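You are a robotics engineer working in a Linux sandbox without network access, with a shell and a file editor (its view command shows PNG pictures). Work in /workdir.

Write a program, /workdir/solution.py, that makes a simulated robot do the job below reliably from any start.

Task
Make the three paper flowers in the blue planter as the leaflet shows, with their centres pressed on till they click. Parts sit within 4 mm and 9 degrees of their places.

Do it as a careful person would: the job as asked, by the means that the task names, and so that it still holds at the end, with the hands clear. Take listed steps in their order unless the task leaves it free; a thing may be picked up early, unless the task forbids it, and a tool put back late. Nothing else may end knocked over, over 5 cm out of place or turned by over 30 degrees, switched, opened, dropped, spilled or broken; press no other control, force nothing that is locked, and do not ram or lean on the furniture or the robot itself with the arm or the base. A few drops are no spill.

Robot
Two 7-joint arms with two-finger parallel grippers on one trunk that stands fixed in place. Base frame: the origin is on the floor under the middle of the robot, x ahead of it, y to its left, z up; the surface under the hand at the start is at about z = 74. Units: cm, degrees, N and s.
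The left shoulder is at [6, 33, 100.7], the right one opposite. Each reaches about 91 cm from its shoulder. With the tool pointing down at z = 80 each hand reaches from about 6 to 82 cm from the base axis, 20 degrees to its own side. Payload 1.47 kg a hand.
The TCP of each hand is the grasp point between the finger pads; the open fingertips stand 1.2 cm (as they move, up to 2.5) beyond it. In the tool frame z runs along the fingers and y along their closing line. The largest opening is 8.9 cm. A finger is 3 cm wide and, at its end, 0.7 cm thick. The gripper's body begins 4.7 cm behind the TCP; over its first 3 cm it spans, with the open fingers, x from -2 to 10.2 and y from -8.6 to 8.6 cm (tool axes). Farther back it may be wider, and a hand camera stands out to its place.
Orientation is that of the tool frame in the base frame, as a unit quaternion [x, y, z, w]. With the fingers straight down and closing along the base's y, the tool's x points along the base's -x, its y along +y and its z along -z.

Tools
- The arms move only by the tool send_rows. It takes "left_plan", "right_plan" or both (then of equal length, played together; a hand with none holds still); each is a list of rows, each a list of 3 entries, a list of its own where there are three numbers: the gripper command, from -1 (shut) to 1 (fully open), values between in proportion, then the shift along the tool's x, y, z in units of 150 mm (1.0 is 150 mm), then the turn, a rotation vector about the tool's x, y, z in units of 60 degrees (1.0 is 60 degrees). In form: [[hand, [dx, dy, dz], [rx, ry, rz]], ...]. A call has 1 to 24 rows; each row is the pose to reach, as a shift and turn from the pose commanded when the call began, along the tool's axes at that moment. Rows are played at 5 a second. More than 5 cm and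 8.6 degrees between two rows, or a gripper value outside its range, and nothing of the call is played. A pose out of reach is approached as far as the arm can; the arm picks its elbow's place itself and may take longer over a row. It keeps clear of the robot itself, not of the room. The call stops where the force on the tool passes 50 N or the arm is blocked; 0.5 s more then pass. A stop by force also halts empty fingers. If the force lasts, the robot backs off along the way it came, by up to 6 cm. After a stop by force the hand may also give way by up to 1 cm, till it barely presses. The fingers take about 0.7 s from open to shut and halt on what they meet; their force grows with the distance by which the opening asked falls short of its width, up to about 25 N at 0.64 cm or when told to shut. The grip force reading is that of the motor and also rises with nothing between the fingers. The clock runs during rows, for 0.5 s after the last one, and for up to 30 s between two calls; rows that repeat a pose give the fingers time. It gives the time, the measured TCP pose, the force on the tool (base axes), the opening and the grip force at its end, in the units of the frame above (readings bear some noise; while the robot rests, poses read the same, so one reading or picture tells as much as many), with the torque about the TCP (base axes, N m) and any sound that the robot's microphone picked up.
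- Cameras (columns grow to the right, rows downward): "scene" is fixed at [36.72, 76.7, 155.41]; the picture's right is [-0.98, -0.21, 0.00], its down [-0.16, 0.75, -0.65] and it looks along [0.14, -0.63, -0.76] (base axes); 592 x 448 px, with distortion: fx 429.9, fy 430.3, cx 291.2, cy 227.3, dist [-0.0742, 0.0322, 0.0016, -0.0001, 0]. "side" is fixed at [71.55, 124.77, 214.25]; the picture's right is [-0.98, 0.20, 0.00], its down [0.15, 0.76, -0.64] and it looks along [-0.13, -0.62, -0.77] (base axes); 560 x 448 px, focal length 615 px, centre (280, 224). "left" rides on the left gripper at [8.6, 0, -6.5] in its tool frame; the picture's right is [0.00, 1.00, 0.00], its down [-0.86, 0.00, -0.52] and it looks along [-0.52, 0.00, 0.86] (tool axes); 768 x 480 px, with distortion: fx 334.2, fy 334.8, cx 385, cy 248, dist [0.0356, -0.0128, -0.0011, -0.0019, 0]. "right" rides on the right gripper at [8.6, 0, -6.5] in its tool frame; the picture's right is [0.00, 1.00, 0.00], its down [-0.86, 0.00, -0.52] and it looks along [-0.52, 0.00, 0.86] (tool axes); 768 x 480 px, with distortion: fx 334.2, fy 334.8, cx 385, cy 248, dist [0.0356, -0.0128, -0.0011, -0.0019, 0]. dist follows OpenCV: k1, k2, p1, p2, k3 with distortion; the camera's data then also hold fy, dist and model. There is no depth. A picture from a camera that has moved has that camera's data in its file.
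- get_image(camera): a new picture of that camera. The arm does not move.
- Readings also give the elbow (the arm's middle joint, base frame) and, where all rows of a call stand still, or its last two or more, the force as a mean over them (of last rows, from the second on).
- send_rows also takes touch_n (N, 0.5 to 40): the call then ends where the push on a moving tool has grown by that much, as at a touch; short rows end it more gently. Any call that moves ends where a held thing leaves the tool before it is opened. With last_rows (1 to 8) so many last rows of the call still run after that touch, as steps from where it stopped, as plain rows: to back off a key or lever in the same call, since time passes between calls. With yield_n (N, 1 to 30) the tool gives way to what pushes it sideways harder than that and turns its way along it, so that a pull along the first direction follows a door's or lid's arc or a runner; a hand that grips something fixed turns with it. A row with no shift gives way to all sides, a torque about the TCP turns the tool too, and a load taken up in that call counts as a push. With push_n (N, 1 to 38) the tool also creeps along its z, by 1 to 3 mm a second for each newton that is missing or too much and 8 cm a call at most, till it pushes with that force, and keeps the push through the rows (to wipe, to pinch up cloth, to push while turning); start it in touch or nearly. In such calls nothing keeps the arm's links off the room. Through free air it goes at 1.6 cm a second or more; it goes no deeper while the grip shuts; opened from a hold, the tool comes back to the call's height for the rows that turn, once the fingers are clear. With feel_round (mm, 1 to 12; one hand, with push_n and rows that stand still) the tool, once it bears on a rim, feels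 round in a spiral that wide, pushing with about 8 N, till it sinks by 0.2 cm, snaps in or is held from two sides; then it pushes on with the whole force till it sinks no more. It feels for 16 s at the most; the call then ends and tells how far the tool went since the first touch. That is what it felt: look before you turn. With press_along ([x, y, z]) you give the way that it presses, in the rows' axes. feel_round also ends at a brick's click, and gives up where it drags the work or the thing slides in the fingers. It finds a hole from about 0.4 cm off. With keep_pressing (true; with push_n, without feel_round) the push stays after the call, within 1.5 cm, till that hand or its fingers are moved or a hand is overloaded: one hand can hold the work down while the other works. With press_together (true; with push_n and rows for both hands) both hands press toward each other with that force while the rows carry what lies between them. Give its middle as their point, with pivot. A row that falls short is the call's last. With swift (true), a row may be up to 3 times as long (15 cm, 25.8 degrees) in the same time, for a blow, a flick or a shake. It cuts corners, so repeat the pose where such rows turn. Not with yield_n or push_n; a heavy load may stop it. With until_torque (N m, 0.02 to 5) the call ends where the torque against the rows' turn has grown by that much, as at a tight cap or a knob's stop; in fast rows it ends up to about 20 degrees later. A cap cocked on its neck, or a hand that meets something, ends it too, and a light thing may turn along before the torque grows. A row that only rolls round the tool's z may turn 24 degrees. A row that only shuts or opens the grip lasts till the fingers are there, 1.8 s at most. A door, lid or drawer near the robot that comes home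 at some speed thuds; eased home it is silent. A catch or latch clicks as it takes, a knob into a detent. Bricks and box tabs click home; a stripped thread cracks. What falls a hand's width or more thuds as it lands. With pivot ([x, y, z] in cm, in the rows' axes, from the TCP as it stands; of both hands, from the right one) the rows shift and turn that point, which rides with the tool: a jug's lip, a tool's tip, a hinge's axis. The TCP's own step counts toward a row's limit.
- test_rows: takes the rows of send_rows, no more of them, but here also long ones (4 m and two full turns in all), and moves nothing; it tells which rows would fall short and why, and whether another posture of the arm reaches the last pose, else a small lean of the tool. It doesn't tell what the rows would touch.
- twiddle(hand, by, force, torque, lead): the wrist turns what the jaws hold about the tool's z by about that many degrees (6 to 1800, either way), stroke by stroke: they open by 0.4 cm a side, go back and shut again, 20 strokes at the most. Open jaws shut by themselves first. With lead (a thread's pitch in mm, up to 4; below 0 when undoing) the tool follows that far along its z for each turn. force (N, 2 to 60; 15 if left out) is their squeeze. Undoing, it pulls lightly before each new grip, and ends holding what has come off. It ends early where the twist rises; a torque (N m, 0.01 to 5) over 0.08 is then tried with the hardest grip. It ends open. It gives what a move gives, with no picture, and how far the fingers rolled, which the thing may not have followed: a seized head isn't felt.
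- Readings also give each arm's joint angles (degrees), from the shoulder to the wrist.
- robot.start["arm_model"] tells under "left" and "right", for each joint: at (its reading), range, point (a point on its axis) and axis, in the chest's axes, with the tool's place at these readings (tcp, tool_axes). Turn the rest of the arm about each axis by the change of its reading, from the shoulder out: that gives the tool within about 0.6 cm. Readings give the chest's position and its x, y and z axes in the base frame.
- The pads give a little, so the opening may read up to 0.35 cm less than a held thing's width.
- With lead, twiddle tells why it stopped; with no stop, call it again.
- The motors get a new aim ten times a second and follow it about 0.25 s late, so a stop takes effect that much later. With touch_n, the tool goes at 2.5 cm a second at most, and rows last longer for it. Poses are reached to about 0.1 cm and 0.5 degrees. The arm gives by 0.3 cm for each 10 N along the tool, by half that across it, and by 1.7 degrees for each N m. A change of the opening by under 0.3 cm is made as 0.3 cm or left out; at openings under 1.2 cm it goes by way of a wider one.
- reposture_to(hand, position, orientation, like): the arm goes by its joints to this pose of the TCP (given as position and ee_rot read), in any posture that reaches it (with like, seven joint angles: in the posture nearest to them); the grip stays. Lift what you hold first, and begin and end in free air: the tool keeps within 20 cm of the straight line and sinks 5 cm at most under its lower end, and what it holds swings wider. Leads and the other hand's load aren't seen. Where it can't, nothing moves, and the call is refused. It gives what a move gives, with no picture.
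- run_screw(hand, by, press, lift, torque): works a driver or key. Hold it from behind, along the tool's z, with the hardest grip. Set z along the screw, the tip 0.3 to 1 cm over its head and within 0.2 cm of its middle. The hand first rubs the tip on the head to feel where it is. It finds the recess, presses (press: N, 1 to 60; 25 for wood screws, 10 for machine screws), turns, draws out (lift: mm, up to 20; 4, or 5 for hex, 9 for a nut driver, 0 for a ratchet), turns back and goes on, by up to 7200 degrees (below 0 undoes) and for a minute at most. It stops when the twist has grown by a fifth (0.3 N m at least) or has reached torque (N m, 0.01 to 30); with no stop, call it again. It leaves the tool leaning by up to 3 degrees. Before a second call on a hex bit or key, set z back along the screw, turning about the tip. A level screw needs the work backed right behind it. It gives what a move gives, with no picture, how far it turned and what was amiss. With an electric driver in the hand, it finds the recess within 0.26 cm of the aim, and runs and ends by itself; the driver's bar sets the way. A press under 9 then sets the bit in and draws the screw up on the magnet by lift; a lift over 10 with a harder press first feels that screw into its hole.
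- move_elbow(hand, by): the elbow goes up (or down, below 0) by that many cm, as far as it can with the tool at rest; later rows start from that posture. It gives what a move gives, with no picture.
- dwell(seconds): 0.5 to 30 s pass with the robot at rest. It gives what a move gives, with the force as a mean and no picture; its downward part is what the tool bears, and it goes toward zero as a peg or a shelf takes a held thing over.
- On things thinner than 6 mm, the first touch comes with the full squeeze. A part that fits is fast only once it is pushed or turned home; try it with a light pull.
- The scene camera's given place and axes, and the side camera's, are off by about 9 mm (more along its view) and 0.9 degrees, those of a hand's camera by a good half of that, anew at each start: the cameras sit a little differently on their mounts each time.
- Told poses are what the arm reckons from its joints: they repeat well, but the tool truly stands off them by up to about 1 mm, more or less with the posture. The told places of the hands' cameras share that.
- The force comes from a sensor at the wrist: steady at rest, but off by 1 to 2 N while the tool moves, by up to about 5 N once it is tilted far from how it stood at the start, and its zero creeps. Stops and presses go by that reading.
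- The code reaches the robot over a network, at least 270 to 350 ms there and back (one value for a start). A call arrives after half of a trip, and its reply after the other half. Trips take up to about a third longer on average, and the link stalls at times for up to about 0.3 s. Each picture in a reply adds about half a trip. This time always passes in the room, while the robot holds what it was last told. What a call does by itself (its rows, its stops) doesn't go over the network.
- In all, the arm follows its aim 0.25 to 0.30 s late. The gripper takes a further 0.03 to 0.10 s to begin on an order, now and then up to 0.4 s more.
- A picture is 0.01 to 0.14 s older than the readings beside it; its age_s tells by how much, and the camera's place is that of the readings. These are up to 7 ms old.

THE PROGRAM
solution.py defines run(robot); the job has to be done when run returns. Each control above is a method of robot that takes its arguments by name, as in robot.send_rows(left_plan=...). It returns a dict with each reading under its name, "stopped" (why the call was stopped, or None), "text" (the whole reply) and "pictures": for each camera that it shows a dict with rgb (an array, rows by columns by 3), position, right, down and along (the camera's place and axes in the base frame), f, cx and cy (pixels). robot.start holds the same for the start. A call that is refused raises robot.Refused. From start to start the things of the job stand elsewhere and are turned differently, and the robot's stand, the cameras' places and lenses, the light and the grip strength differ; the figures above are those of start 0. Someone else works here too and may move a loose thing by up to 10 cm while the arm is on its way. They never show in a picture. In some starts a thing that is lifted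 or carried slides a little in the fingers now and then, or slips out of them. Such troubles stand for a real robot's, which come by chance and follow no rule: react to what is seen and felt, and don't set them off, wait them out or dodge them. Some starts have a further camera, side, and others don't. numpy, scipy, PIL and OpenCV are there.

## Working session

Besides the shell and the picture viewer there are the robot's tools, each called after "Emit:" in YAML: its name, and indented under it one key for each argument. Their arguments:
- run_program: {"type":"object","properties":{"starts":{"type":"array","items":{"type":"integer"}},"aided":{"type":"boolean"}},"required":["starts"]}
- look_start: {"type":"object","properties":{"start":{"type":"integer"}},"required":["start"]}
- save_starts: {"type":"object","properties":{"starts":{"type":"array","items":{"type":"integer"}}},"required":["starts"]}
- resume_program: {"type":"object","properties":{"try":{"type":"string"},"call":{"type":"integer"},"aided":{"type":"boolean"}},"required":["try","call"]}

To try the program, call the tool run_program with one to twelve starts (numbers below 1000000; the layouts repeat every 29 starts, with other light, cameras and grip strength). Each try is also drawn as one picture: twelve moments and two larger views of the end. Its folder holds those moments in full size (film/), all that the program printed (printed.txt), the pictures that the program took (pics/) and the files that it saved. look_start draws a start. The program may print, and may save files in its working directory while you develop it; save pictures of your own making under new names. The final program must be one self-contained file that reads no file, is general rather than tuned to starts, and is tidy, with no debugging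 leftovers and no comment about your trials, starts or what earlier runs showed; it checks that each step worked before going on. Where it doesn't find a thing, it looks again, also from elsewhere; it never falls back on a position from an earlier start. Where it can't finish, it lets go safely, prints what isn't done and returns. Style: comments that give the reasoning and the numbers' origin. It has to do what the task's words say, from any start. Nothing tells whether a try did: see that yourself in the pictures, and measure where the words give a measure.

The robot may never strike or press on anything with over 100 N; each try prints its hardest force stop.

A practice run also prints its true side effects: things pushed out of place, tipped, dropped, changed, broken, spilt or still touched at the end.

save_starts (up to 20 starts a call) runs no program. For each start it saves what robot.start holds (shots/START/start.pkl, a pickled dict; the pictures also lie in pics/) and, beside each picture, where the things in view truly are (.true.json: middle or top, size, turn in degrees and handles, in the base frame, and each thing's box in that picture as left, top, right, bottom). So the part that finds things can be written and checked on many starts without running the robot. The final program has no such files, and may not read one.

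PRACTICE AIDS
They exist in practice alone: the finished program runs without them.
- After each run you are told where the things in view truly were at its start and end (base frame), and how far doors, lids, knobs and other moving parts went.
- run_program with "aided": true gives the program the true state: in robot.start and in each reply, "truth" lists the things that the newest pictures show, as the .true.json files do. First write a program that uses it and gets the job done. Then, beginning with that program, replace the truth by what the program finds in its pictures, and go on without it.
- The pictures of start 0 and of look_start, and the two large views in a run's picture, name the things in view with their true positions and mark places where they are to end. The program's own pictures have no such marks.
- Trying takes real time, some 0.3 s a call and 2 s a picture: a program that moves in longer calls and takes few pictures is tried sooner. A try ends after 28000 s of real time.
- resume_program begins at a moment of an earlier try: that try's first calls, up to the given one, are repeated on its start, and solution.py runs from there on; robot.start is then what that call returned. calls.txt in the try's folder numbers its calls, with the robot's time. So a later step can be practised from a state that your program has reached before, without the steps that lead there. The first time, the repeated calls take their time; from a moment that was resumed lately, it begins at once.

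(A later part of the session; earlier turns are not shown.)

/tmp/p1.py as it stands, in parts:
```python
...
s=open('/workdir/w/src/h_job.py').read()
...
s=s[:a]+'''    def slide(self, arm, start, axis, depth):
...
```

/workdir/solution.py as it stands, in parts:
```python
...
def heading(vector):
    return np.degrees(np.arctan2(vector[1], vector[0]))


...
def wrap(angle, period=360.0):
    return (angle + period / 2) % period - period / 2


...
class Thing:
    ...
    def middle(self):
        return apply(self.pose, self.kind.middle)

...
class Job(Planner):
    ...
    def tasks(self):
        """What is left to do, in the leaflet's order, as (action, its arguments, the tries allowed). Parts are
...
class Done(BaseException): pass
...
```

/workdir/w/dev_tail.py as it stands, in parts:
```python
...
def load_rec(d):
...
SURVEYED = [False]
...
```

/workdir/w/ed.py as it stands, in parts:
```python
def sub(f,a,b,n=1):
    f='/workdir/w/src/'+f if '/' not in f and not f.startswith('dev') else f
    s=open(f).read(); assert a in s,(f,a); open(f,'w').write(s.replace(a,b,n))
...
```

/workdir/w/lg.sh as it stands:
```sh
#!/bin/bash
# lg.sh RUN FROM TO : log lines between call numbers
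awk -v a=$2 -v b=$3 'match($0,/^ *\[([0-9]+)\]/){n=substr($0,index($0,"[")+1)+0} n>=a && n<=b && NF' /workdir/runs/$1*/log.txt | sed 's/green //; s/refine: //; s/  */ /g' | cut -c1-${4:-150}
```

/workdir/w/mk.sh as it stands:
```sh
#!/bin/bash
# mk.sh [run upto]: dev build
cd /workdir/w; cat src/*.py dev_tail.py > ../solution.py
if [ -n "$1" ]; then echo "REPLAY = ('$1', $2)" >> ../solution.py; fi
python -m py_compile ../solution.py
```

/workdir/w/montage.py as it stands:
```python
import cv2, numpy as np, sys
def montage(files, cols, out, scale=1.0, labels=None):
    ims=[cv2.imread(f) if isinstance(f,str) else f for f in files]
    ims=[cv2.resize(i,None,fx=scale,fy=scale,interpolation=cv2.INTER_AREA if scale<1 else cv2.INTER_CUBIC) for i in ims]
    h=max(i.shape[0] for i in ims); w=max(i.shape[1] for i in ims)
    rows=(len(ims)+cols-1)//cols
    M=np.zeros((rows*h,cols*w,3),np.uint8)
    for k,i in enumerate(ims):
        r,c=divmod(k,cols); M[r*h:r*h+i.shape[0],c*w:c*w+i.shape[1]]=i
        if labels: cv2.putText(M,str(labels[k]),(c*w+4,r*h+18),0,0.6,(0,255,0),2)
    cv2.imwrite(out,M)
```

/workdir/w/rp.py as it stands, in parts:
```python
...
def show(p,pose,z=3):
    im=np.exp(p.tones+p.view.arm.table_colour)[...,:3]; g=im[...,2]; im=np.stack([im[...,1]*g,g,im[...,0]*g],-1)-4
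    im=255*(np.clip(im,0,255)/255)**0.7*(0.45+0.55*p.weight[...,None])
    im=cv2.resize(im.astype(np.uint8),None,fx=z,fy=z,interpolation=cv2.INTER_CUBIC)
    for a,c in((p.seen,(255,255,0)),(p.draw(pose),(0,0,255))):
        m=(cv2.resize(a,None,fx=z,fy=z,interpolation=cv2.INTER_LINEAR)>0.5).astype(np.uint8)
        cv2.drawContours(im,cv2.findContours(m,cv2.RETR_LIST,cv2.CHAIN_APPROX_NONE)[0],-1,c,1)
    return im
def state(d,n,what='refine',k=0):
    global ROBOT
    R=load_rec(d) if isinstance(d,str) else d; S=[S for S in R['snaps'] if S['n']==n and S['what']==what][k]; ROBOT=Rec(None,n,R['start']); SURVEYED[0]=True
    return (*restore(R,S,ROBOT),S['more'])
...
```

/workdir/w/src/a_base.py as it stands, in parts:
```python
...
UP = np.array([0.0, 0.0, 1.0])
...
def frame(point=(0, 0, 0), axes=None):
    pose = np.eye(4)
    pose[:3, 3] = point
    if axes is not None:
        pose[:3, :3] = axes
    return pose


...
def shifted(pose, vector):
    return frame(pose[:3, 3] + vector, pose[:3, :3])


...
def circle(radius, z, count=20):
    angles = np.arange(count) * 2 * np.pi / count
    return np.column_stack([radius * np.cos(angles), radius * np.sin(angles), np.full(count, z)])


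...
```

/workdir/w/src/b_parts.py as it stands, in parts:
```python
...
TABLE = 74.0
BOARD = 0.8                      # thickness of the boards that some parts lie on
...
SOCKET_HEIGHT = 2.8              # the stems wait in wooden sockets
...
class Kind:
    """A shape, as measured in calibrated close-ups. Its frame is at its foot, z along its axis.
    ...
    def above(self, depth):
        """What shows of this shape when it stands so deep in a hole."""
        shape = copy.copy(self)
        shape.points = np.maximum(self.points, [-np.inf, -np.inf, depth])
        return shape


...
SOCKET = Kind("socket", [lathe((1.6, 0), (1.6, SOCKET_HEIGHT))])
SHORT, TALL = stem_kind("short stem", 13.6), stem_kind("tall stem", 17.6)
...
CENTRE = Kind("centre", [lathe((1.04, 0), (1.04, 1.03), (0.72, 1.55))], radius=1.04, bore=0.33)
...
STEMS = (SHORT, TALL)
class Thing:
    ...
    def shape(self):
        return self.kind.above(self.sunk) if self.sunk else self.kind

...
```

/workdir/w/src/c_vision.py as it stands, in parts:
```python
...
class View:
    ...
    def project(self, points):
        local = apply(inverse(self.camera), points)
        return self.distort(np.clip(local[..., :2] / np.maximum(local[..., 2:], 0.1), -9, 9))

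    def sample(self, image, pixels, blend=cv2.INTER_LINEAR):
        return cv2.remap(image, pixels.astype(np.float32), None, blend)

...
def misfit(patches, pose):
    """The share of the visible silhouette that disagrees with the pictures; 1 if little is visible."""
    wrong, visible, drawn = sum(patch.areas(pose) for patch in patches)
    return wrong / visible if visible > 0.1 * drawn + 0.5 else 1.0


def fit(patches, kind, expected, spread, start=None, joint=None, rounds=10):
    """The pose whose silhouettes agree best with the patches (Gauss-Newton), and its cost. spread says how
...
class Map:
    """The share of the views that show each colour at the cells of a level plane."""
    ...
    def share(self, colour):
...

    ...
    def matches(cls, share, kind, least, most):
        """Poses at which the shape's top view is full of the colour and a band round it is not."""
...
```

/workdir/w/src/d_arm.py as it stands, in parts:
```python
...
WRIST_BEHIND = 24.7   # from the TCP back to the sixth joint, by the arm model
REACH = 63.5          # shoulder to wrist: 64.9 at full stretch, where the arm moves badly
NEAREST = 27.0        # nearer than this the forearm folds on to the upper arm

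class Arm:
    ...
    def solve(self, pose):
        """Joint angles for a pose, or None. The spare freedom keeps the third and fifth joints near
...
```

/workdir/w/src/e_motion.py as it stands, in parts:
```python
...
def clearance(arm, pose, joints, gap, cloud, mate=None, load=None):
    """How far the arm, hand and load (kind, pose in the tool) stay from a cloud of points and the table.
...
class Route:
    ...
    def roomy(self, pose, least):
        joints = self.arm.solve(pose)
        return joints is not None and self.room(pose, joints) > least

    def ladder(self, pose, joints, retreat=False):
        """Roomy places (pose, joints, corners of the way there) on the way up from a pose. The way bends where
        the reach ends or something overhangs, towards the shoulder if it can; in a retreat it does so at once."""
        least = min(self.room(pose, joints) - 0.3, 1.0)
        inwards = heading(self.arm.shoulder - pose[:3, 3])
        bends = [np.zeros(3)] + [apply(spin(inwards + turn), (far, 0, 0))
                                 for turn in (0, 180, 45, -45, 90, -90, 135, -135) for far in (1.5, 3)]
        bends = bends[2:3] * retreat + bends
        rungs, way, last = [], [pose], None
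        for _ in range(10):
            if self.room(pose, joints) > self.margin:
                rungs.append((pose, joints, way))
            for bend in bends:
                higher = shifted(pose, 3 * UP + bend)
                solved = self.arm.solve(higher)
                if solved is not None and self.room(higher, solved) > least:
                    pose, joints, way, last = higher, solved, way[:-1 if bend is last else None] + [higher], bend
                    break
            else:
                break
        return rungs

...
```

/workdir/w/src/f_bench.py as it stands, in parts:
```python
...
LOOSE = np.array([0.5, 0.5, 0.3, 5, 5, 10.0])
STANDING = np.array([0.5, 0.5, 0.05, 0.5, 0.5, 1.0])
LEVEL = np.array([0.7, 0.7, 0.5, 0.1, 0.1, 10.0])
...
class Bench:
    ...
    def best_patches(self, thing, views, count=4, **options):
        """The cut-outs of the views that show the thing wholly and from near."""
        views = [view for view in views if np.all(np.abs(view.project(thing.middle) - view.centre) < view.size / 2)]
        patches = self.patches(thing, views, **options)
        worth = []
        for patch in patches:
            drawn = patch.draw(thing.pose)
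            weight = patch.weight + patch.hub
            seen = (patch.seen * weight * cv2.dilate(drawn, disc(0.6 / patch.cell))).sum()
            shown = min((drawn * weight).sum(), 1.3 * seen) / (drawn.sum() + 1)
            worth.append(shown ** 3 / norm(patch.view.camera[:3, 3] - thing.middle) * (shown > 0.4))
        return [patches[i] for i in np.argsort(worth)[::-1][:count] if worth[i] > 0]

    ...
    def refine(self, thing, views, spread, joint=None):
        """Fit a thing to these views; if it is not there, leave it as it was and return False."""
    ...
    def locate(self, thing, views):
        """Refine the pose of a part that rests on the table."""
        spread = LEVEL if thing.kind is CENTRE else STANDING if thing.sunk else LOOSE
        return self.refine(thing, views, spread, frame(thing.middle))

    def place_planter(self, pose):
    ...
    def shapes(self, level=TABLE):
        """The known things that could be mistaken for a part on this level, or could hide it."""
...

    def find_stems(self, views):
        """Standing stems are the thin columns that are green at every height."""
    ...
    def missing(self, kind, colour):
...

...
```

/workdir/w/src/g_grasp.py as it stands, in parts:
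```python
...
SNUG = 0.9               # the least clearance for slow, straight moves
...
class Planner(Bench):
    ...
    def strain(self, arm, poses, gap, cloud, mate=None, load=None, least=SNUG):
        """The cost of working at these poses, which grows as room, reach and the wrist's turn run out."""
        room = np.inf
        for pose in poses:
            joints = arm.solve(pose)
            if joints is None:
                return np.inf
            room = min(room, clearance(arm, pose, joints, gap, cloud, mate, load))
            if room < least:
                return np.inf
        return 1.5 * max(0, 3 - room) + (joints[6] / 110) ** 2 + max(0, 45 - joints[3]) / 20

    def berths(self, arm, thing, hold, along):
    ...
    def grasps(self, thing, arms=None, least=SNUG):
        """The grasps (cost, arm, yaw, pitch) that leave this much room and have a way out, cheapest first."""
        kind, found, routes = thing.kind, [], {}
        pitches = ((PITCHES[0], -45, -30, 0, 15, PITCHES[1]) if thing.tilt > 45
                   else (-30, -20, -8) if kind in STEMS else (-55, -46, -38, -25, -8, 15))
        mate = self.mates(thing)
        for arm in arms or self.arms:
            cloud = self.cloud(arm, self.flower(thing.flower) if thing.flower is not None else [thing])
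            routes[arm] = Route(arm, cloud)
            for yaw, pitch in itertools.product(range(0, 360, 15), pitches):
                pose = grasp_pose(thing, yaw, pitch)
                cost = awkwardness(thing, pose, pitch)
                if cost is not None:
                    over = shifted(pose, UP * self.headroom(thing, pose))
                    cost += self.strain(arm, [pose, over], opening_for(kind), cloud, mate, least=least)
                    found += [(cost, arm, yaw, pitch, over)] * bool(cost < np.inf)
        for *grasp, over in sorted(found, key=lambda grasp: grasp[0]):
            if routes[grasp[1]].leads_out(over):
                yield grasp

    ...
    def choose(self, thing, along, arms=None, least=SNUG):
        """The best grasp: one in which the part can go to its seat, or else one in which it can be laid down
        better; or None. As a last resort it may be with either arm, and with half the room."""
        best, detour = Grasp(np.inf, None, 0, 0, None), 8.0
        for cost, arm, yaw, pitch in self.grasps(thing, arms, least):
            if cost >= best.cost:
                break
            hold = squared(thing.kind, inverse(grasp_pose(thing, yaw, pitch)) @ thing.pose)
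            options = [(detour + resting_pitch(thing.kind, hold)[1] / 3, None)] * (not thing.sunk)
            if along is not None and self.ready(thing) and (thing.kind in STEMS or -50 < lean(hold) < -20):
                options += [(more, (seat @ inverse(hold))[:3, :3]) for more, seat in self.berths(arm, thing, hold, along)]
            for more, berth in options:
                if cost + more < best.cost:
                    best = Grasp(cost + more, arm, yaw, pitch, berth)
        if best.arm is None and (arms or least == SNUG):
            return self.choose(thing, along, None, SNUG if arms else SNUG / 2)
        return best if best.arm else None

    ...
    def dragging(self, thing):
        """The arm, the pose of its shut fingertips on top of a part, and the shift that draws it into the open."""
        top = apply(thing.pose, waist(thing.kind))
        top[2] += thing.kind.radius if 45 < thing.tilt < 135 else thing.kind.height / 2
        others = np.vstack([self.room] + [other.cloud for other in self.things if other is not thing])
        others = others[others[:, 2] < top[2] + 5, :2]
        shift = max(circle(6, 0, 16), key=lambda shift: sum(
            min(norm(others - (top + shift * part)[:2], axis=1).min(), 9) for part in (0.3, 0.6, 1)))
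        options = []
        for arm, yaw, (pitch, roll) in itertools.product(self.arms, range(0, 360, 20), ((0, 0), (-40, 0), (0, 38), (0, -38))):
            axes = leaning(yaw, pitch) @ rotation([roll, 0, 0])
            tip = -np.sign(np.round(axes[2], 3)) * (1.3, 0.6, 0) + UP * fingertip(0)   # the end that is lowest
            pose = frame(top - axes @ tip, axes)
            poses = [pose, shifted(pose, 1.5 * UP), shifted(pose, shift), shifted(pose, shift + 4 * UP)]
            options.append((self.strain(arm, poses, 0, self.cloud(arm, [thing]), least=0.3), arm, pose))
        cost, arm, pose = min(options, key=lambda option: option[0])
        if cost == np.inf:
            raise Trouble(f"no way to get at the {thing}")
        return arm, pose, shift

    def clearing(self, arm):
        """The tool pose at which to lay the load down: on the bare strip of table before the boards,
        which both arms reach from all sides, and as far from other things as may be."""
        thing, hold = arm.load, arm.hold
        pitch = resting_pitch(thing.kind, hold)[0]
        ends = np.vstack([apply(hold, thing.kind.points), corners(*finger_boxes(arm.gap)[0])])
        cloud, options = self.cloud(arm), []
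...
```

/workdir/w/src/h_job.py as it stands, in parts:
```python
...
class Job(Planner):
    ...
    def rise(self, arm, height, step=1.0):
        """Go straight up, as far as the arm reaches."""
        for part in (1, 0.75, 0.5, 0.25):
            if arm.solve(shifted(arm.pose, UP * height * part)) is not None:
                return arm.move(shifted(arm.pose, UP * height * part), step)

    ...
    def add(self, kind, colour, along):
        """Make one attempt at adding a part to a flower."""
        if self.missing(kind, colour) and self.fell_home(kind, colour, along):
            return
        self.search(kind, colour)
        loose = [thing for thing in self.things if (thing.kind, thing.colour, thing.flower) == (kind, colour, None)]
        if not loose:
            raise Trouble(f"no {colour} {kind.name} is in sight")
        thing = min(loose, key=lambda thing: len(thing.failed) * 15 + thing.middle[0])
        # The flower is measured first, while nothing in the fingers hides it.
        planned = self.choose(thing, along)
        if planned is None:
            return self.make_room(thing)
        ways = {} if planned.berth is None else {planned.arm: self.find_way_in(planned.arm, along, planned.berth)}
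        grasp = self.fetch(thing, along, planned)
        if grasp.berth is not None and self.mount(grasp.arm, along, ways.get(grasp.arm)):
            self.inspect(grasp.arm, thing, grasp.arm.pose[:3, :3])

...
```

```bash
cd /workdir/w; cat > t1.py <<'E'
exec(open('/workdir/w/rp.py').read())
R=load_rec('036_start39')
job,t,views,m=state(R,60,'find_parts')
ims=[]
green = np.mean([Map(views, TABLE + z, job.shapes()).share("green") for z in (4.5, 6.5, 8.5, 10.5)], axis=0)
for pose in Map.matches(green, Kind("shaft", [circle(0.45, 0)]), 0.4, 5):
    stem = Thing(TALL, "green", shifted(pose, UP * BOARD)); stem.sunk = SOCKET_HEIGHT
    patches = job.best_patches(stem, views, 5, margin=1.0, cell=0.1)
    print(pose[:3,3],[p.view.n for p in patches])
    for kind in STEMS:
        for patch in patches: patch.shape = kind.above(stem.sunk)
        p,c=fit(patches, kind, stem.pose, STANDING); print('  ',kind.name,p[:3,3],round(c),misfit(patches,p))
    ims+=[show(q,p,2) for q in patches]
H=max(i.shape[0] for i in ims); W=max(i.shape[1] for i in ims); c=5; ims+= [ims[0]*0]*(-len(ims)%c)
ims=[np.pad(i,((0,H-i.shape[0]),(0,W-i.shape[1]),(0,0))) for i in ims]
cv2.imwrite('a.png',np.vstack([np.hstack(ims[i:i+c]) for i in range(0,len(ims),c)])[:,:,::-1])
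E
python t1.py
```

```text
[60.5 28.5 74. ] [29, 37, 33, 50, 55]
   short stem [60.41 28.49 74.79] 540 0.02034187
   tall stem [60.35 28.45 74.82] 528 0.01889025
[70.7 28.2 74. ] [21, 0, 31, 59, 55]
   short stem [70.76 28.27 75.17] 16021 0.102232955
   tall stem [71.01 28.4  74.86] 2589 0.0128881
[49.7 28.5 74. ] [23, 59, 50, 55, 3]
   short stem [49.88 28.35 74.9 ] 263 0.008295938
   tall stem [49.93 28.45 74.81] 689 0.026240855
```

View /workdir/w/a.png

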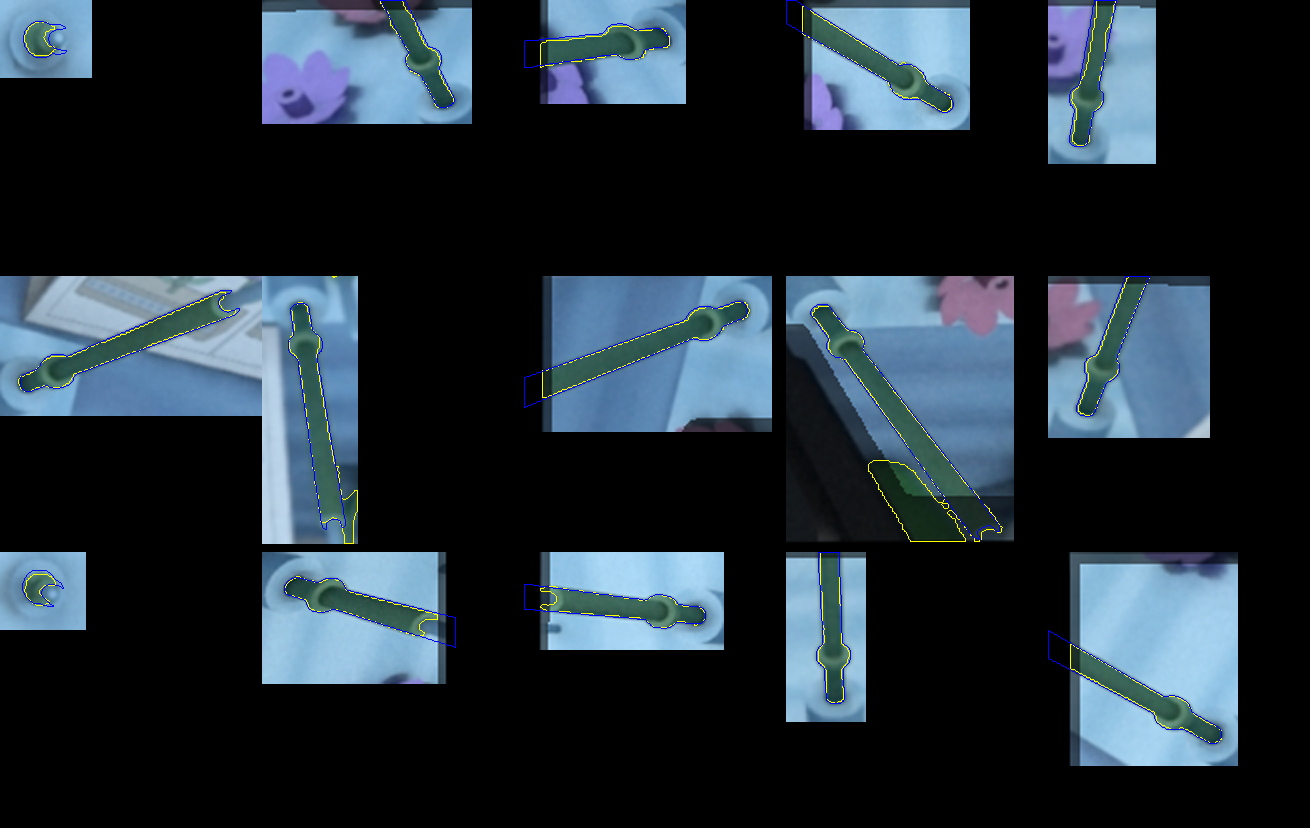

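```bash
cd /workdir/w; cp -r src src_bak5; cat ed.py; cat > t2.py <<'E'
from ed import *
sub('f_bench','''        views = [view for view in views if np.all(np.abs(view.project(thing.middle) - view.centre) < view.size / 2)]
        patches = self.patches(thing, views, **options)
''','''        patches = self.patches(thing, [view for view in views if view.frames(thing.middle)], **options)
''')
sub('f_bench','''            shown = min((drawn * weight).sum(), 1.3 * seen) / (drawn.sum() + 1)
''','''            shown = min((drawn * weight).sum(), 1.3 * seen) / (drawn.sum() + 1) * patch.view.frames(thing.cloud).mean()
''')
sub('c_vision','''    def sample(self, image''','''    def frames(self, points):
        return np.all(np.abs(self.project(points) - self.size / 2) < self.size / 2, axis=-1)

    def sample(self, image''')
sub('f_bench','''        for pose in Map.matches(green, Kind("shaft", [circle(0.45, 0)]), 0.4, 5):
            stem = Thing(TALL, "green", shifted(pose, UP * BOARD))
            stem.sunk = SOCKET_HEIGHT
            patches = self.best_patches(stem, views, 5, margin=1.0, cell=0.1)
            if len(patches) < 2:
                continue
            fits = []
            for kind in STEMS:
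                for patch in patches:
                    patch.shape = kind.above(stem.sunk)
                fits.append((*fit(patches, kind, stem.pose, STANDING), kind))
            stem.pose, _, stem.kind = min(fits, key=lambda found: found[1])
            if self.missing(stem.kind, "green") and self.locate(stem, [patch.view for patch in patches]):
                self.things += [stem, Thing(SOCKET, "wood", frame(stem.pose[:3, 3]))]
''','''        options = []
        for pose in Map.matches(green, Kind("shaft", [circle(0.45, 0)]), 0.4, 5):
            stem = Thing(TALL, "green", shifted(pose, UP * BOARD))
            stem.sunk = SOCKET_HEIGHT
            patches = self.best_patches(stem, views, 6, margin=1.0, cell=0.1)
            fits = []
            for kind in STEMS if len(patches) > 1 else ():
                for patch in patches:
                    patch.shape = kind.above(stem.sunk)
                fits.append((*fit(patches, kind, stem.pose, STANDING), kind))
            options += [(cost / sum(found[1] for found in fits), stem, kind, fitted, patches) for fitted, cost, kind in fits]
        # The stem whose length is plainest gets its name first; a doubtful one takes the name that is left.
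        for doubt, stem, kind, fitted, patches in sorted(options, key=lambda option: option[0]):
            if doubt < 0.6 and stem not in self.things and self.missing(kind, "green"):
                stem.kind, stem.pose = kind, fitted
                if self.locate(stem, [patch.view for patch in patches]):
                    self.things += [stem, Thing(SOCKET, "wood", frame(stem.pose[:3, 3]))]
''')
sub('f_bench','''        """Refine the pose of a part that rests on the table."""
        spread = LEVEL if thing.kind is CENTRE else STANDING if thing.sunk else LOOSE
        return self.refine(thing, views, spread, frame(thing.middle))
''','''        """Refine the pose of a part that rests on the table, or of a stem that stands on its board."""
        spread = LEVEL if thing.kind is CENTRE else STANDING if thing.sunk else LOOSE
        return self.refine(thing, views, spread, frame(thing.middle)) and not (thing.sunk and abs(thing.pose[2, 3] - TABLE - BOARD) > 1)
''')
sub('h_job','''        if not loose:
            raise Trouble''','''        if not loose:   # it may have been taken for another of its colour, so all these are sought afresh
            self.things = [thing for thing in self.things if thing.colour != colour or thing.flower is not None]
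            raise Trouble''')
# reach
sub('d_arm','''REACH = 63.5          # shoulder to wrist: 64.9 at full stretch, where the arm moves badly
''','''REACH = 64.6          # shoulder to wrist: 64.9 at full stretch
BENT = 46.0           # with the elbow straighter than this the arm moves badly, so that is a last resort
''')
sub('e_motion','''        return joints is not None and self.room(pose, joints) > least
''','''        return joints is not None and joints[3] > BENT and self.room(pose, joints) > least
''')
sub('e_motion','''                if solved is not None and self.room(higher, solved) > least:
''','''                if solved is not None and solved[3] > min(joints[3], BENT) and self.room(higher, solved) > least:
''')
sub('g_grasp','''        room = np.inf
        for pose in poses:
            joints = arm.solve(pose)
            if joints is None:
                return np.inf
            room = min(room, clearance(arm, pose, joints, gap, cloud, mate, load))
            if room < least:
                return np.inf
        return 1.5 * max(0, 3 - room) + (joints[6] / 110) ** 2 + max(0, 45 - joints[3]) / 20
''','''        room, elbow = 3.0, BENT
        for pose in poses:
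            joints = arm.solve(pose)
            if joints is None:
                return np.inf
            room, elbow = min(room, clearance(arm, pose, joints, gap, cloud, mate, load)), min(elbow, joints[3])
            if room < least:
                return np.inf
        return 1.5 * (3 - room) + (joints[6] / 110) ** 2 + BENT - elbow
''')
sub('g_grasp','''            for yaw, pitch in itertools.product(range(0, 360, 15), pitches):
                pose = grasp_pose''','''            for yaw, pitch in itertools.product(range(0, 360, 15 if least >= SNUG else 5), pitches):
                pose = grasp_pose''')
sub('g_grasp','''As a last resort it may be with either arm, and with half the room."""''','''As a last resort it may be with either arm, in finer turns and with half the room."""''')
sub('h_job','''            if arm.solve(shifted(arm.pose, UP * height * part)) is not None:
                return''','''            joints = arm.solve(shifted(arm.pose, UP * height * part))
            if joints is not None and joints[3] > min(arm.joints[3] - 3, BENT):
                return''')
E
python t2.py; cat > t1.py <<'E'
exec(open('/workdir/w/rp.py').read())
import os
for d in sorted(glob.glob('/workdir/runs/03[126]_*')):
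    R=load_rec(os.path.basename(d)); S=[S for S in R['snaps'] if S['what']=='find_parts'][0]
    job,t,views,m=state(R,S['n'],'find_parts'); SURVEYED[0]=False
    T=R['start']['truth'] if 'truth' in R['start'] else None
    costs=[]; f0=fit
    def fit(p,k,*a,**kw):
        r=f0(p,k,*a,**kw)
        if len(a)==2: costs.append(round(r[1]))
        return r
    job.find_stems(views); fit=f0
    print(d[14:],costs,[(u.kind.name[0],u.pose[:3,3].round(1).tolist(),round(float(u.misfit),2)) for u in job.things if u.kind in STEMS],flush=True)
E
python t1.py
```

```text
def sub(f,a,b,n=1):
    f='/workdir/w/src/'+f if '/' not in f and not f.startswith('dev') else f
    s=open(f).read(); assert a in s,(f,a); open(f,'w').write(s.replace(a,b,n))
def cut(f,a,b,new):
    f='/workdir/w/src/'+f; s=open(f).read(); i=s.index(a); j=s.index(b,i+1); open(f,'w').write(s[:i]+new+s[j:])
031_start12 [34314, 14583, 518, 859, 719, 4132] [('t', [76.2, 13.7, 74.8], 0.05), ('s', [65.6, 13.6, 74.7], 0.06), ('s', [55.0, 13.6, 74.8], 0.07)]
031_start13 [915, 11048, 3692, 11992, 18021, 2057] [('s', [54.8, 23.4, 74.9], 0.11), ('s', [65.4, 23.4, 74.9], 0.12), ('t', [76.0, 23.4, 74.9], 0.12)]
031_start14 [207, 1118, 202, 9172, 13811, 2302] [('s', [65.6, 33.5, 74.7], 0.02), ('s', [55.0, 33.5, 74.8], 0.02), ('t', [76.2, 33.5, 74.9], 0.05)]
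031_start15 [37393, 18631, 328, 1461, 236, 6677] [('t', [76.1, 18.5, 74.8], 0.02), ('s', [65.5, 18.6, 74.8], 0.02), ('s', [54.9, 18.5, 74.8], 0.02)]
031_start16 [5464, 12989, 412, 8972, 19617, 2551] [('s', [59.8, 21.5, 74.9], 0.06), ('s', [49.3, 21.3, 75.0], 0.04), ('t', [70.4, 21.7, 74.9], 0.1)]
031_start2 [10197, 1250, 1038, 2904, 453, 518] [('t', [76.1, 33.5, 74.9], 0.01), ('s', [54.9, 33.4, 74.9], 0.01), ('s', [65.5, 33.5, 74.9], 0.01)]
032_start17 [1919, 6559, 11911, 296, 405, 5429] [('s', [60.5, 23.4, 74.8], 0.05), ('t', [71.0, 23.6, 74.9], 0.01), ('s', [49.8, 23.4, 74.9], 0.03)]
032_start18 [737, 1297, 580, 3774, 29230, 12344] [('s', [65.6, 13.5, 74.8], 0.07), ('s', [55.0, 13.5, 74.7], 0.07), ('t', [76.2, 13.5, 74.8], 0.17)]
032_start19 [419, 3599, 479, 6050, 21580, 1600] [('s', [60.6, 28.5, 74.8], 0.03), ('s', [49.9, 28.4, 74.8], 0.04), ('t', [71.2, 28.5, 74.8], 0.02)]
032_start20 [12026, 1328, 219, 5266, 286, 7766] [('t', [81.1, 23.5, 74.8], 0.01), ('s', [70.5, 23.5, 74.8], 0.01), ('s', [59.9, 23.5, 74.8], 0.03)]
032_start21 [4644, 10200, 184, 1210, 21758, 5745, 3386, 5679] [('s', [60.5, 28.4, 74.8], 0.02), ('s', [50.0, 28.4, 74.8], 0.01), ('t', [71.1, 28.4, 74.9], 0.03)]
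032_start22 [16628, 580, 562, 3171, 231, 9814] [('t', [71.0, 18.5, 74.9], 0.02), ('s', [60.5, 18.5, 74.8], 0.05), ('s', [49.9, 18.4, 74.9], 0.02)]
032_start23 [349, 3653, 18378, 1887, 273, 3043] [('s', [65.6, 33.4, 74.8], 0.03), ('t', [76.3, 33.5, 74.9], 0.01), ('s', [55.0, 33.3, 74.8], 0.02)]
032_start24 [1322, 5770, 35170, 17784, 405, 5591] [('s', [60.5, 13.4, 74.9], 0.11), ('t', [71.1, 13.4, 75.0], 0.1), ('s', [49.9, 13.3, 74.9], 0.03)]
032_start25 [22034, 3121, 358, 2265, 652, 10062] [('t', [71.2, 18.4, 74.8], 0.03), ('s', [60.5, 18.5, 74.8], 0.02), ('s', [49.9, 18.4, 74.8], 0.07)]
032_start26 [19080, 5749, 216, 5149, 424, 2273] [('t', [71.0, 33.3, 74.9], 0.06), ('s', [49.8, 33.5, 74.9], 0.02), ('s', [60.4, 33.3, 74.9], 0.04)]
032_start27 [18117, 227, 999, 3709, 1042, 1006] [('t', [71.1, 23.8, 74.8], 0.01), ('s', [50.0, 23.7, 74.8], 0.05)]
032_start28 [683, 8109, 30589, 11898, 661, 2921] [('s', [60.5, 23.4, 74.8], 0.06), ('t', [71.2, 23.5, 74.8], 0.04), ('s', [49.9, 23.5, 74.8], 0.09)]
036_start29 [817, 9930, 14338, 1460, 507, 506] [('s', [55.0, 33.3, 74.9], 0.07), ('t', [76.4, 33.5, 74.9], 0.03)]
036_start33 [1002, 2943, 633, 2907, 21491, 2343] [('s', [60.3, 23.5, 74.9], 0.1), ('s', [49.8, 23.5, 74.9], 0.09), ('t', [71.0, 23.6, 74.8], 0.03)]
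036_start39 [540, 528, 16003, 2576, 263, 689] [('t', [60.4, 28.5, 74.8], 0.06), ('s', [49.9, 28.4, 74.9], 0.02)]
036_start40 [363, 4904, 33927, 18580, 349, 1418] [('s', [65.6, 13.4, 74.8], 0.02), ('t', [76.2, 13.5, 74.8], 0.07), ('s', [55.0, 13.4, 74.8], 0.04)]
036_start42 [30449, 14875, 222, 6939, 340, 10049] [('t', [76.1, 23.7, 74.8], 0.01), ('s', [54.9, 23.6, 74.8], 0.02), ('s', [65.4, 23.6, 74.8], 0.03)]
036_start45 [17334, 241, 265, 6770, 279, 10679] [('t', [70.5, 21.7, 74.8], 0.01), ('s', [59.8, 21.5, 74.8], 0.02), ('s', [49.3, 21.2, 74.9], 0.03)]
036_start53 [4829, 8997, 28013, 15765, 239, 2681] [('s', [60.5, 13.5, 74.8], 0.03), ('t', [71.2, 13.5, 74.8], 0.01), ('s', [50.0, 13.5, 74.8], 0.01)]
036_start54 [3006, 9535, 17993, 595, 404, 2495] [('s', [49.8, 18.4, 74.9], 0.02), ('t', [71.0, 18.4, 74.8], 0.01), ('s', [60.4, 18.4, 74.8], 0.02)]Traceback (most recent call last):
  File "/workdir/w/t2.py", line 2, in <module>
    sub('f_bench','''        views = [view for view in views if np.all(np.abs(view.project(thing.middle) - view.centre) < view.size / 2)]
    ~~~^^^^^^^^^^^^^^^^^^^^^^^^^^^^^^^^^^^^^^^^^^^^^^^^^^^^^^^^^^^^^^^^^^^^^^^^^^^^^^^^^^^^^^^^^^^^^^^^^^^^^^^^^^^^^^^^^^^^^^^^^^^^^^^^^^
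            patches = self.patches(thing, views, **options)
            ^^^^^^^^^^^^^^^^^^^^^^^^^^^^^^^^^^^^^^^^^^^^^^^
    ''','''        patches = self.patches(thing, [view for view in views if view.frames(thing.middle)], **options)
    ^^^^^^^^^^^^^^^^^^^^^^^^^^^^^^^^^^^^^^^^^^^^^^^^^^^^^^^^^^^^^^^^^^^^^^^^^^^^^^^^^^^^^^^^^^^^^^^^^^^^^^^^^^^^^^
    ''')
    ^^^^
  File "/workdir/w/ed.py", line 3, in sub
    s=open(f).read(); assert a in s,(f,a); open(f,'w').write(s.replace(a,b,n))
      ~~~~^^^
FileNotFoundError: [Errno 2] No such file or directory: '/workdir/w/src/f_bench'
```

```bash
cd /workdir/w; cat > ed.py <<'E'
def path(f):
    return f if '/' in f or f.startswith('dev') else '/workdir/w/src/'+f+('' if f.endswith('.py') else '.py')
def sub(f,a,b,n=1):
    f=path(f); s=open(f).read(); assert a in s,(f,a); open(f,'w').write(s.replace(a,b,n))
def cut(f,a,b,new):
    f=path(f); s=open(f).read(); i=s.index(a); j=s.index(b,i+1); open(f,'w').write(s[:i]+new+s[j:])
E
python t2.py && python t1.py | sed 's/, 7[45]\.[0-9]\]/]/g' | cut -c1-150
```

```text
031_start12 [38031, 15672, 4959, 15825, 1789, 11052] [('s', [55.0, 13.6], 0.05), ('s', [65.6, 13.7], 0.02), ('t', [76.3, 13.7], 0.07)]
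031_start13 [1401, 20653, 3538, 14355, 49201, 28232] [('s', [54.8, 23.5], 0.12), ('s', [65.5, 23.3], 0.1), ('t', [76.0, 23.4], 0.16)]
031_start14 [2588, 13175, 1335, 12604, 17414, 2834] [('s', [55.0, 33.5], 0.03), ('t', [76.2, 33.6], 0.04), ('s', [65.6, 33.5], 0.04)]
031_start15 [38887, 18809, 4092, 14565, 2033, 15079] [('s', [54.9, 18.6], 0.02), ('s', [65.5, 18.6], 0.04), ('t', [76.2, 18.6], 0.02)]
031_start16 [3361, 18407, 447, 13122, 22600, 2603] [('s', [49.2, 21.2], 0.04), ('t', [70.4, 21.8], 0.09), ('s', [59.8, 21.5], 0.07)]
031_start2 [10230, 1273, 280, 12738, 5147, 9195] [('s', [54.9, 33.4], 0.01), ('t', [76.1, 33.5], 0.01), ('s', [65.5, 33.5], 0.01)]
032_start17 [4993, 20871, 35116, 16943, 3312, 11931] [('s', [60.4, 23.4], 0.08), ('s', [49.9, 23.4], 0.04), ('t', [71.0, 23.5], 0.09)]
032_start18 [5548, 16693, 1653, 14489, 34418, 15543] [('s', [55.0, 13.6], 0.02), ('s', [65.6, 13.6], 0.03), ('t', [76.2, 13.5], 0.19)]
032_start19 [2865, 18461, 764, 15235, 33689, 9324] [('s', [50.0, 28.5], 0.04), ('s', [60.5, 28.5], 0.03), ('t', [71.2, 28.5], 0.03)]
032_start20 [12371, 249, 3461, 15972, 1229, 16232] [('t', [81.1, 23.6], 0.01), ('s', [59.9, 23.5], 0.02), ('s', [70.5, 23.5], 0.02)]
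032_start21 [3233, 17753, 689, 11121, 35142, 9226, 3386, 5679] [('s', [49.9, 28.4], 0.02), ('s', [60.5, 28.4], 0.01), ('t', [71.1, 28.4], 0.06)]
032_start22 [20956, 801, 2280, 15512, 1001, 13189] [('t', [71.0, 18.5], 0.03), ('s', [49.8, 18.5], 0.04), ('s', [60.4, 18.5], 0.02)]
032_start23 [3117, 14095, 36072, 14227, 374, 10627] [('s', [55.0, 33.4], 0.03), ('s', [65.7, 33.5], 0.03), ('t', [76.3, 33.4], 0.05)]
032_start24 [2560, 15458, 55880, 34217, 451, 13465] [('s', [49.9, 13.4], 0.04), ('s', [60.5, 13.4], 0.03), ('t', [71.0, 13.5], 0.11)]
032_start25 [23558, 3260, 3184, 15728, 1175, 14774] [('s', [49.9, 18.3], 0.03), ('t', [71.1, 18.4], 0.03), ('s', [60.5, 18.4], 0.01)]
032_start26 [37389, 19068, 759, 11437, 2891, 12401] [('s', [49.8, 33.4], 0.06), ('s', [60.4, 33.3], 0.06), ('t', [71.0, 33.4], 0.16)]
032_start27 [38518, 18603, 1470, 12462, 3716, 18718] [('s', [49.9, 23.6], 0.06), ('s', [60.5, 23.7], 0.07), ('t', [71.1, 23.7], 0.07)]
032_start28 [2900, 17043, 42290, 18958, 1272, 11646] [('s', [49.9, 23.4], 0.08), ('s', [60.6, 23.5], 0.01), ('t', [71.1, 23.5], 0.05)]
036_start29 [763, 11321, 38519, 20104, 2819, 12963] [('s', [55.1, 33.4], 0.06), ('s', [65.7, 33.5], 0.03), ('t', [76.4, 33.5], 0.04)]
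036_start33 [407, 12732, 497, 8494, 28447, 3886] [('s', [60.3, 23.5], 0.03), ('s', [49.8, 23.5], 0.05), ('t', [71.0, 23.6], 0.04)]
036_start39 [4945, 18975, 17103, 2595, 917, 12249] [('s', [49.8, 28.3], 0.05), ('t', [70.9, 28.4], 0.02), ('s', [60.4, 28.4], 0.06)]
036_start40 [6587, 20665, 46915, 25419, 1559, 12015] [('s', [55.0, 13.5], 0.03), ('s', [65.6, 13.5], 0.01), ('t', [76.2, 13.5], 0.06)]
036_start42 [57120, 33762, 515, 20018, 215, 15247] [('s', [65.4, 23.6], 0.01), ('s', [54.8, 23.6], 0.02), ('t', [76.0, 23.7], 0.04)]
036_start45 [20588, 640, 2465, 15484, 278, 11786] [('s', [49.4, 21.2], 0.02), ('t', [70.5, 21.7], 0.02), ('s', [59.9, 21.4], 0.02)]
036_start53 [331, 15318, 40617, 19278, 1698, 17135] [('s', [60.5, 13.5], 0.02), ('s', [49.9, 13.5], 0.01), ('t', [71.1, 13.5], 0.03)]
036_start54 [751, 13628, 25945, 3166, 5076, 20366] [('s', [49.8, 18.3], 0.03), ('t', [71.0, 18.4], 0.02), ('s', [60.3, 18.3], 0.04)]
```

```bash
cd /workdir/w; cat > t_more.py <<'E'

_mf0 = Job.make_flowers
def _mf(self):
    n = sum(u.flower is not None for u in self.things); tasks = self.tasks
    def some():
        if sum(u.flower is not None for u in self.things) > n + MORE: raise Done()
        return tasks()
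    self.tasks = some
    _mf0(self)
Job.make_flowers = _mf
Job.stand_back = lambda self: None
E
cat > tm.sh <<'E'
#!/bin/bash
# tm.sh RUN N [MORE] : resume build that stops after MORE+1 further parts
cd /workdir/w; ./mk.sh $1 $2; echo "MORE = ${3:-0}" >> ../solution.py; cat t_more.py >> ../solution.py
E
chmod +x tm.sh; ./tm.sh 036_start42 254; cat >> ../solution.py <<'E'
_aw = awkwardness
def awkwardness(thing, pose, pitch):
    if thing.middle[0] > 85 and not (pitch == -46 and abs(wrap(heading(pose[:, 1]) - 90 - 210)) < 3): return None
    return _aw(thing, pose, pitch)
REACH = 64.7
E
```

```text
(no output)
```

Emit:
resume_program:
  try: "036_start42"
  call: 254
  aided: true

```text
start 42: the program ran to its end; ended at 623 s after 68 calls; force stops 0; side effects: none; picture: runs/037_start42/film.png
truly, at the start (base frame, cm): flower planter middle [60.6, 3.6, 76.3], turned -75.0 degrees; short stem middle [54.9, 23.5, 81.6], turned 90.0 degrees; leaf pair middle [52.9, -36.4, 75.5], turned -89.0 degrees; large petal ring middle [52.9, 31.5, 75.5], turned 116.0 degrees; small petal ring middle [68.0, -24.8, 75.4], turned -51.0 degrees; tall stem middle [76.1, 23.5, 83.6], turned 90.0 degrees; leaf pair middle [91.7, -25.6, 74.7], turned -171.0 degrees; large petal ring middle [76.1, 34.5, 75.5], turned 90.0 degrees; small petal ring middle [49.7, -27.3, 75.1], turned -141.0 degrees; short stem middle [65.5, 23.5, 81.6], turned 90.0 degrees; leaf pair middle [73.7, -41.7, 74.7], turned -136.0 degrees; large petal ring middle [65.5, 34.5, 75.5], turned 90.0 degrees; small petal ring middle [75.5, -25.5, 75.4], turned 90.0 degrees; flower centre middle [58.2, -15.5, 75.6], turned -124.0 degrees; flower centre middle [65.0, -13.1, 75.6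], turned 44.0 degrees; flower centre middle [73.7, -4.9, 74.8], turned -141.0 degrees
truly, at the end (base frame, cm): flower planter middle [60.6, 3.6, 76.3], turned -75.0 degrees; short stem middle [58.3, 12.2, 82.0], turned 76.0 degrees; leaf pair middle [58.3, 12.2, 81.2], turned -40.0 degrees; large petal ring middle [52.9, 31.5, 75.5], turned 116.0 degrees; small petal ring middle [68.0, -24.8, 75.4], turned -51.0 degrees; tall stem middle [60.6, 3.6, 84.0], turned 74.0 degrees; leaf pair middle [60.6, 3.6, 81.2], turned 140.0 degrees; large petal ring middle [76.1, 34.5, 75.5], turned 90.0 degrees; small petal ring middle [49.7, -27.3, 75.1], turned -141.0 degrees; short stem middle [62.8, -4.9, 82.0], turned 97.0 degrees; leaf pair middle [62.8, -4.9, 81.2], turned -39.0 degrees; large petal ring middle [65.5, 34.5, 75.5], turned 90.0 degrees; small petal ring middle [75.5, -25.5, 75.4], turned 90.0 degrees; flower centre middle [58.2, -15.5, 75.6], turned -124.0 degrees; flower centre middle [65.0, -13.1, 75.6], turned 44.0 degrees; flower centre middle [73.7, -4.9, 74.8], turned -141.0 degrees
cut short
calls 322 cpu 18
```

```bash
cd /workdir/w; ./lg.sh 037_start42 0 999 170 | head -50
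```

```text
[254] choose: leaf pair [ 92. -25.] cost 26.0 right (210, -46) False
[259] 2v leaf pair [ 91.66 -25.43 74.01] y10 t1 mf 0.00 | err [-0.05 0.16 0.01] yaw 1 tilt 0
[259] choose: leaf pair [ 92. -25.] cost 26.2 right (210, -46) False
[261] 1v leaf pair [ 91.65 -25.44 74.01] y10 t0 mf 0.00 | err [-0.05 0.16 0.01] yaw 1 tilt 0
[265] take: gap 1.68 above plan 0.07 F [-0.9 0. 0.1]
[267] 1v leaf pair [ 91.67 -25.5 76.97] y8 t0 mf 0.00 | err [-0.03 0.2 0.07] yaw 0 tilt 1
[267] check_hold: waist [-0.99 -0.01 2.23] lean -45.3 roll 0.0 gap 1.68
[281] 2v leaf pair [38.01 -0.08 73.96] y-23 t1 mf 0.00 | err [-0.09 0.03 -0.04] yaw 0 tilt 0
[281] lay_down: done
[281] choose: leaf pair [38. -0.] cost 6.3 left (195, -38) True
[288] 2v tall stem [60.62 3.75 75.27] y-13 t0 mf 0.00 | err [0. 0.15 0.07] yaw 0 tilt 0
[288] inspect: tall stem errors [0.07 0.14 0. ] clock 555.4 cpu 13
[288] find_way_in: entry [60.59 3.75 92.8 ] less hole [0.1 0.02] axis [-0. 0. 1.]
[293] 2v leaf pair [38.1 -0.04 73.89] y-23 t1 mf 0.00 | err [-0. 0.07 -0.11] yaw 0 tilt 0
[293] choose: leaf pair [38. -0.] cost 6.2 left (195, -38) True
[295] 1v leaf pair [38.08 -0.04 73.89] y-23 t1 mf 0.00 | err [-0.02 0.07 -0.11] yaw 0 tilt 0
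[299] take: gap 1.88 above plan 0.08 F [0.5 0.2 0.2]
[301] 1v leaf pair [38.09 -0.04 76.86] y-23 t0 mf 0.00 | err [ 0.09 0.06 -0.14] yaw 0 tilt 0
[301] check_hold: waist [-1.1 0.03 2.3 ] lean -37.9 roll 0.0 gap 1.88
[305] 1v leaf pair [60.54 3.88 95.28] y-41 t0 mf 0.00 | err [ 0.05 0.18 -0.02] yaw -1 tilt 0
[305] check_hold: waist [-1.08 0. 2.3 ] lean -38.0 roll -0.0 gap 1.88
[307] 1v leaf pair [60.54 3.67 93.61] y-40 t0 mf 0.00 | err [ 0.04 0.17 -0.09] yaw -0 tilt 1
[307] check_hold: waist [-1.09 0.01 2.3 ] lean -38.0 roll 0.0 gap 1.88
[314] slide: gone 12.33/12.35 F [0. 0.3 0.7]
[322] 2v leaf pair [60.68 3.75 80.39] y-40 t1 mf 0.00 | err [ 0.08 0.16 -0.11] yaw 0 tilt 0
[322] inspect: leaf pair errors [-0.06 0.2 0.62] clock 622.2 cpu 18
cut short
calls 322 cpu 18
```

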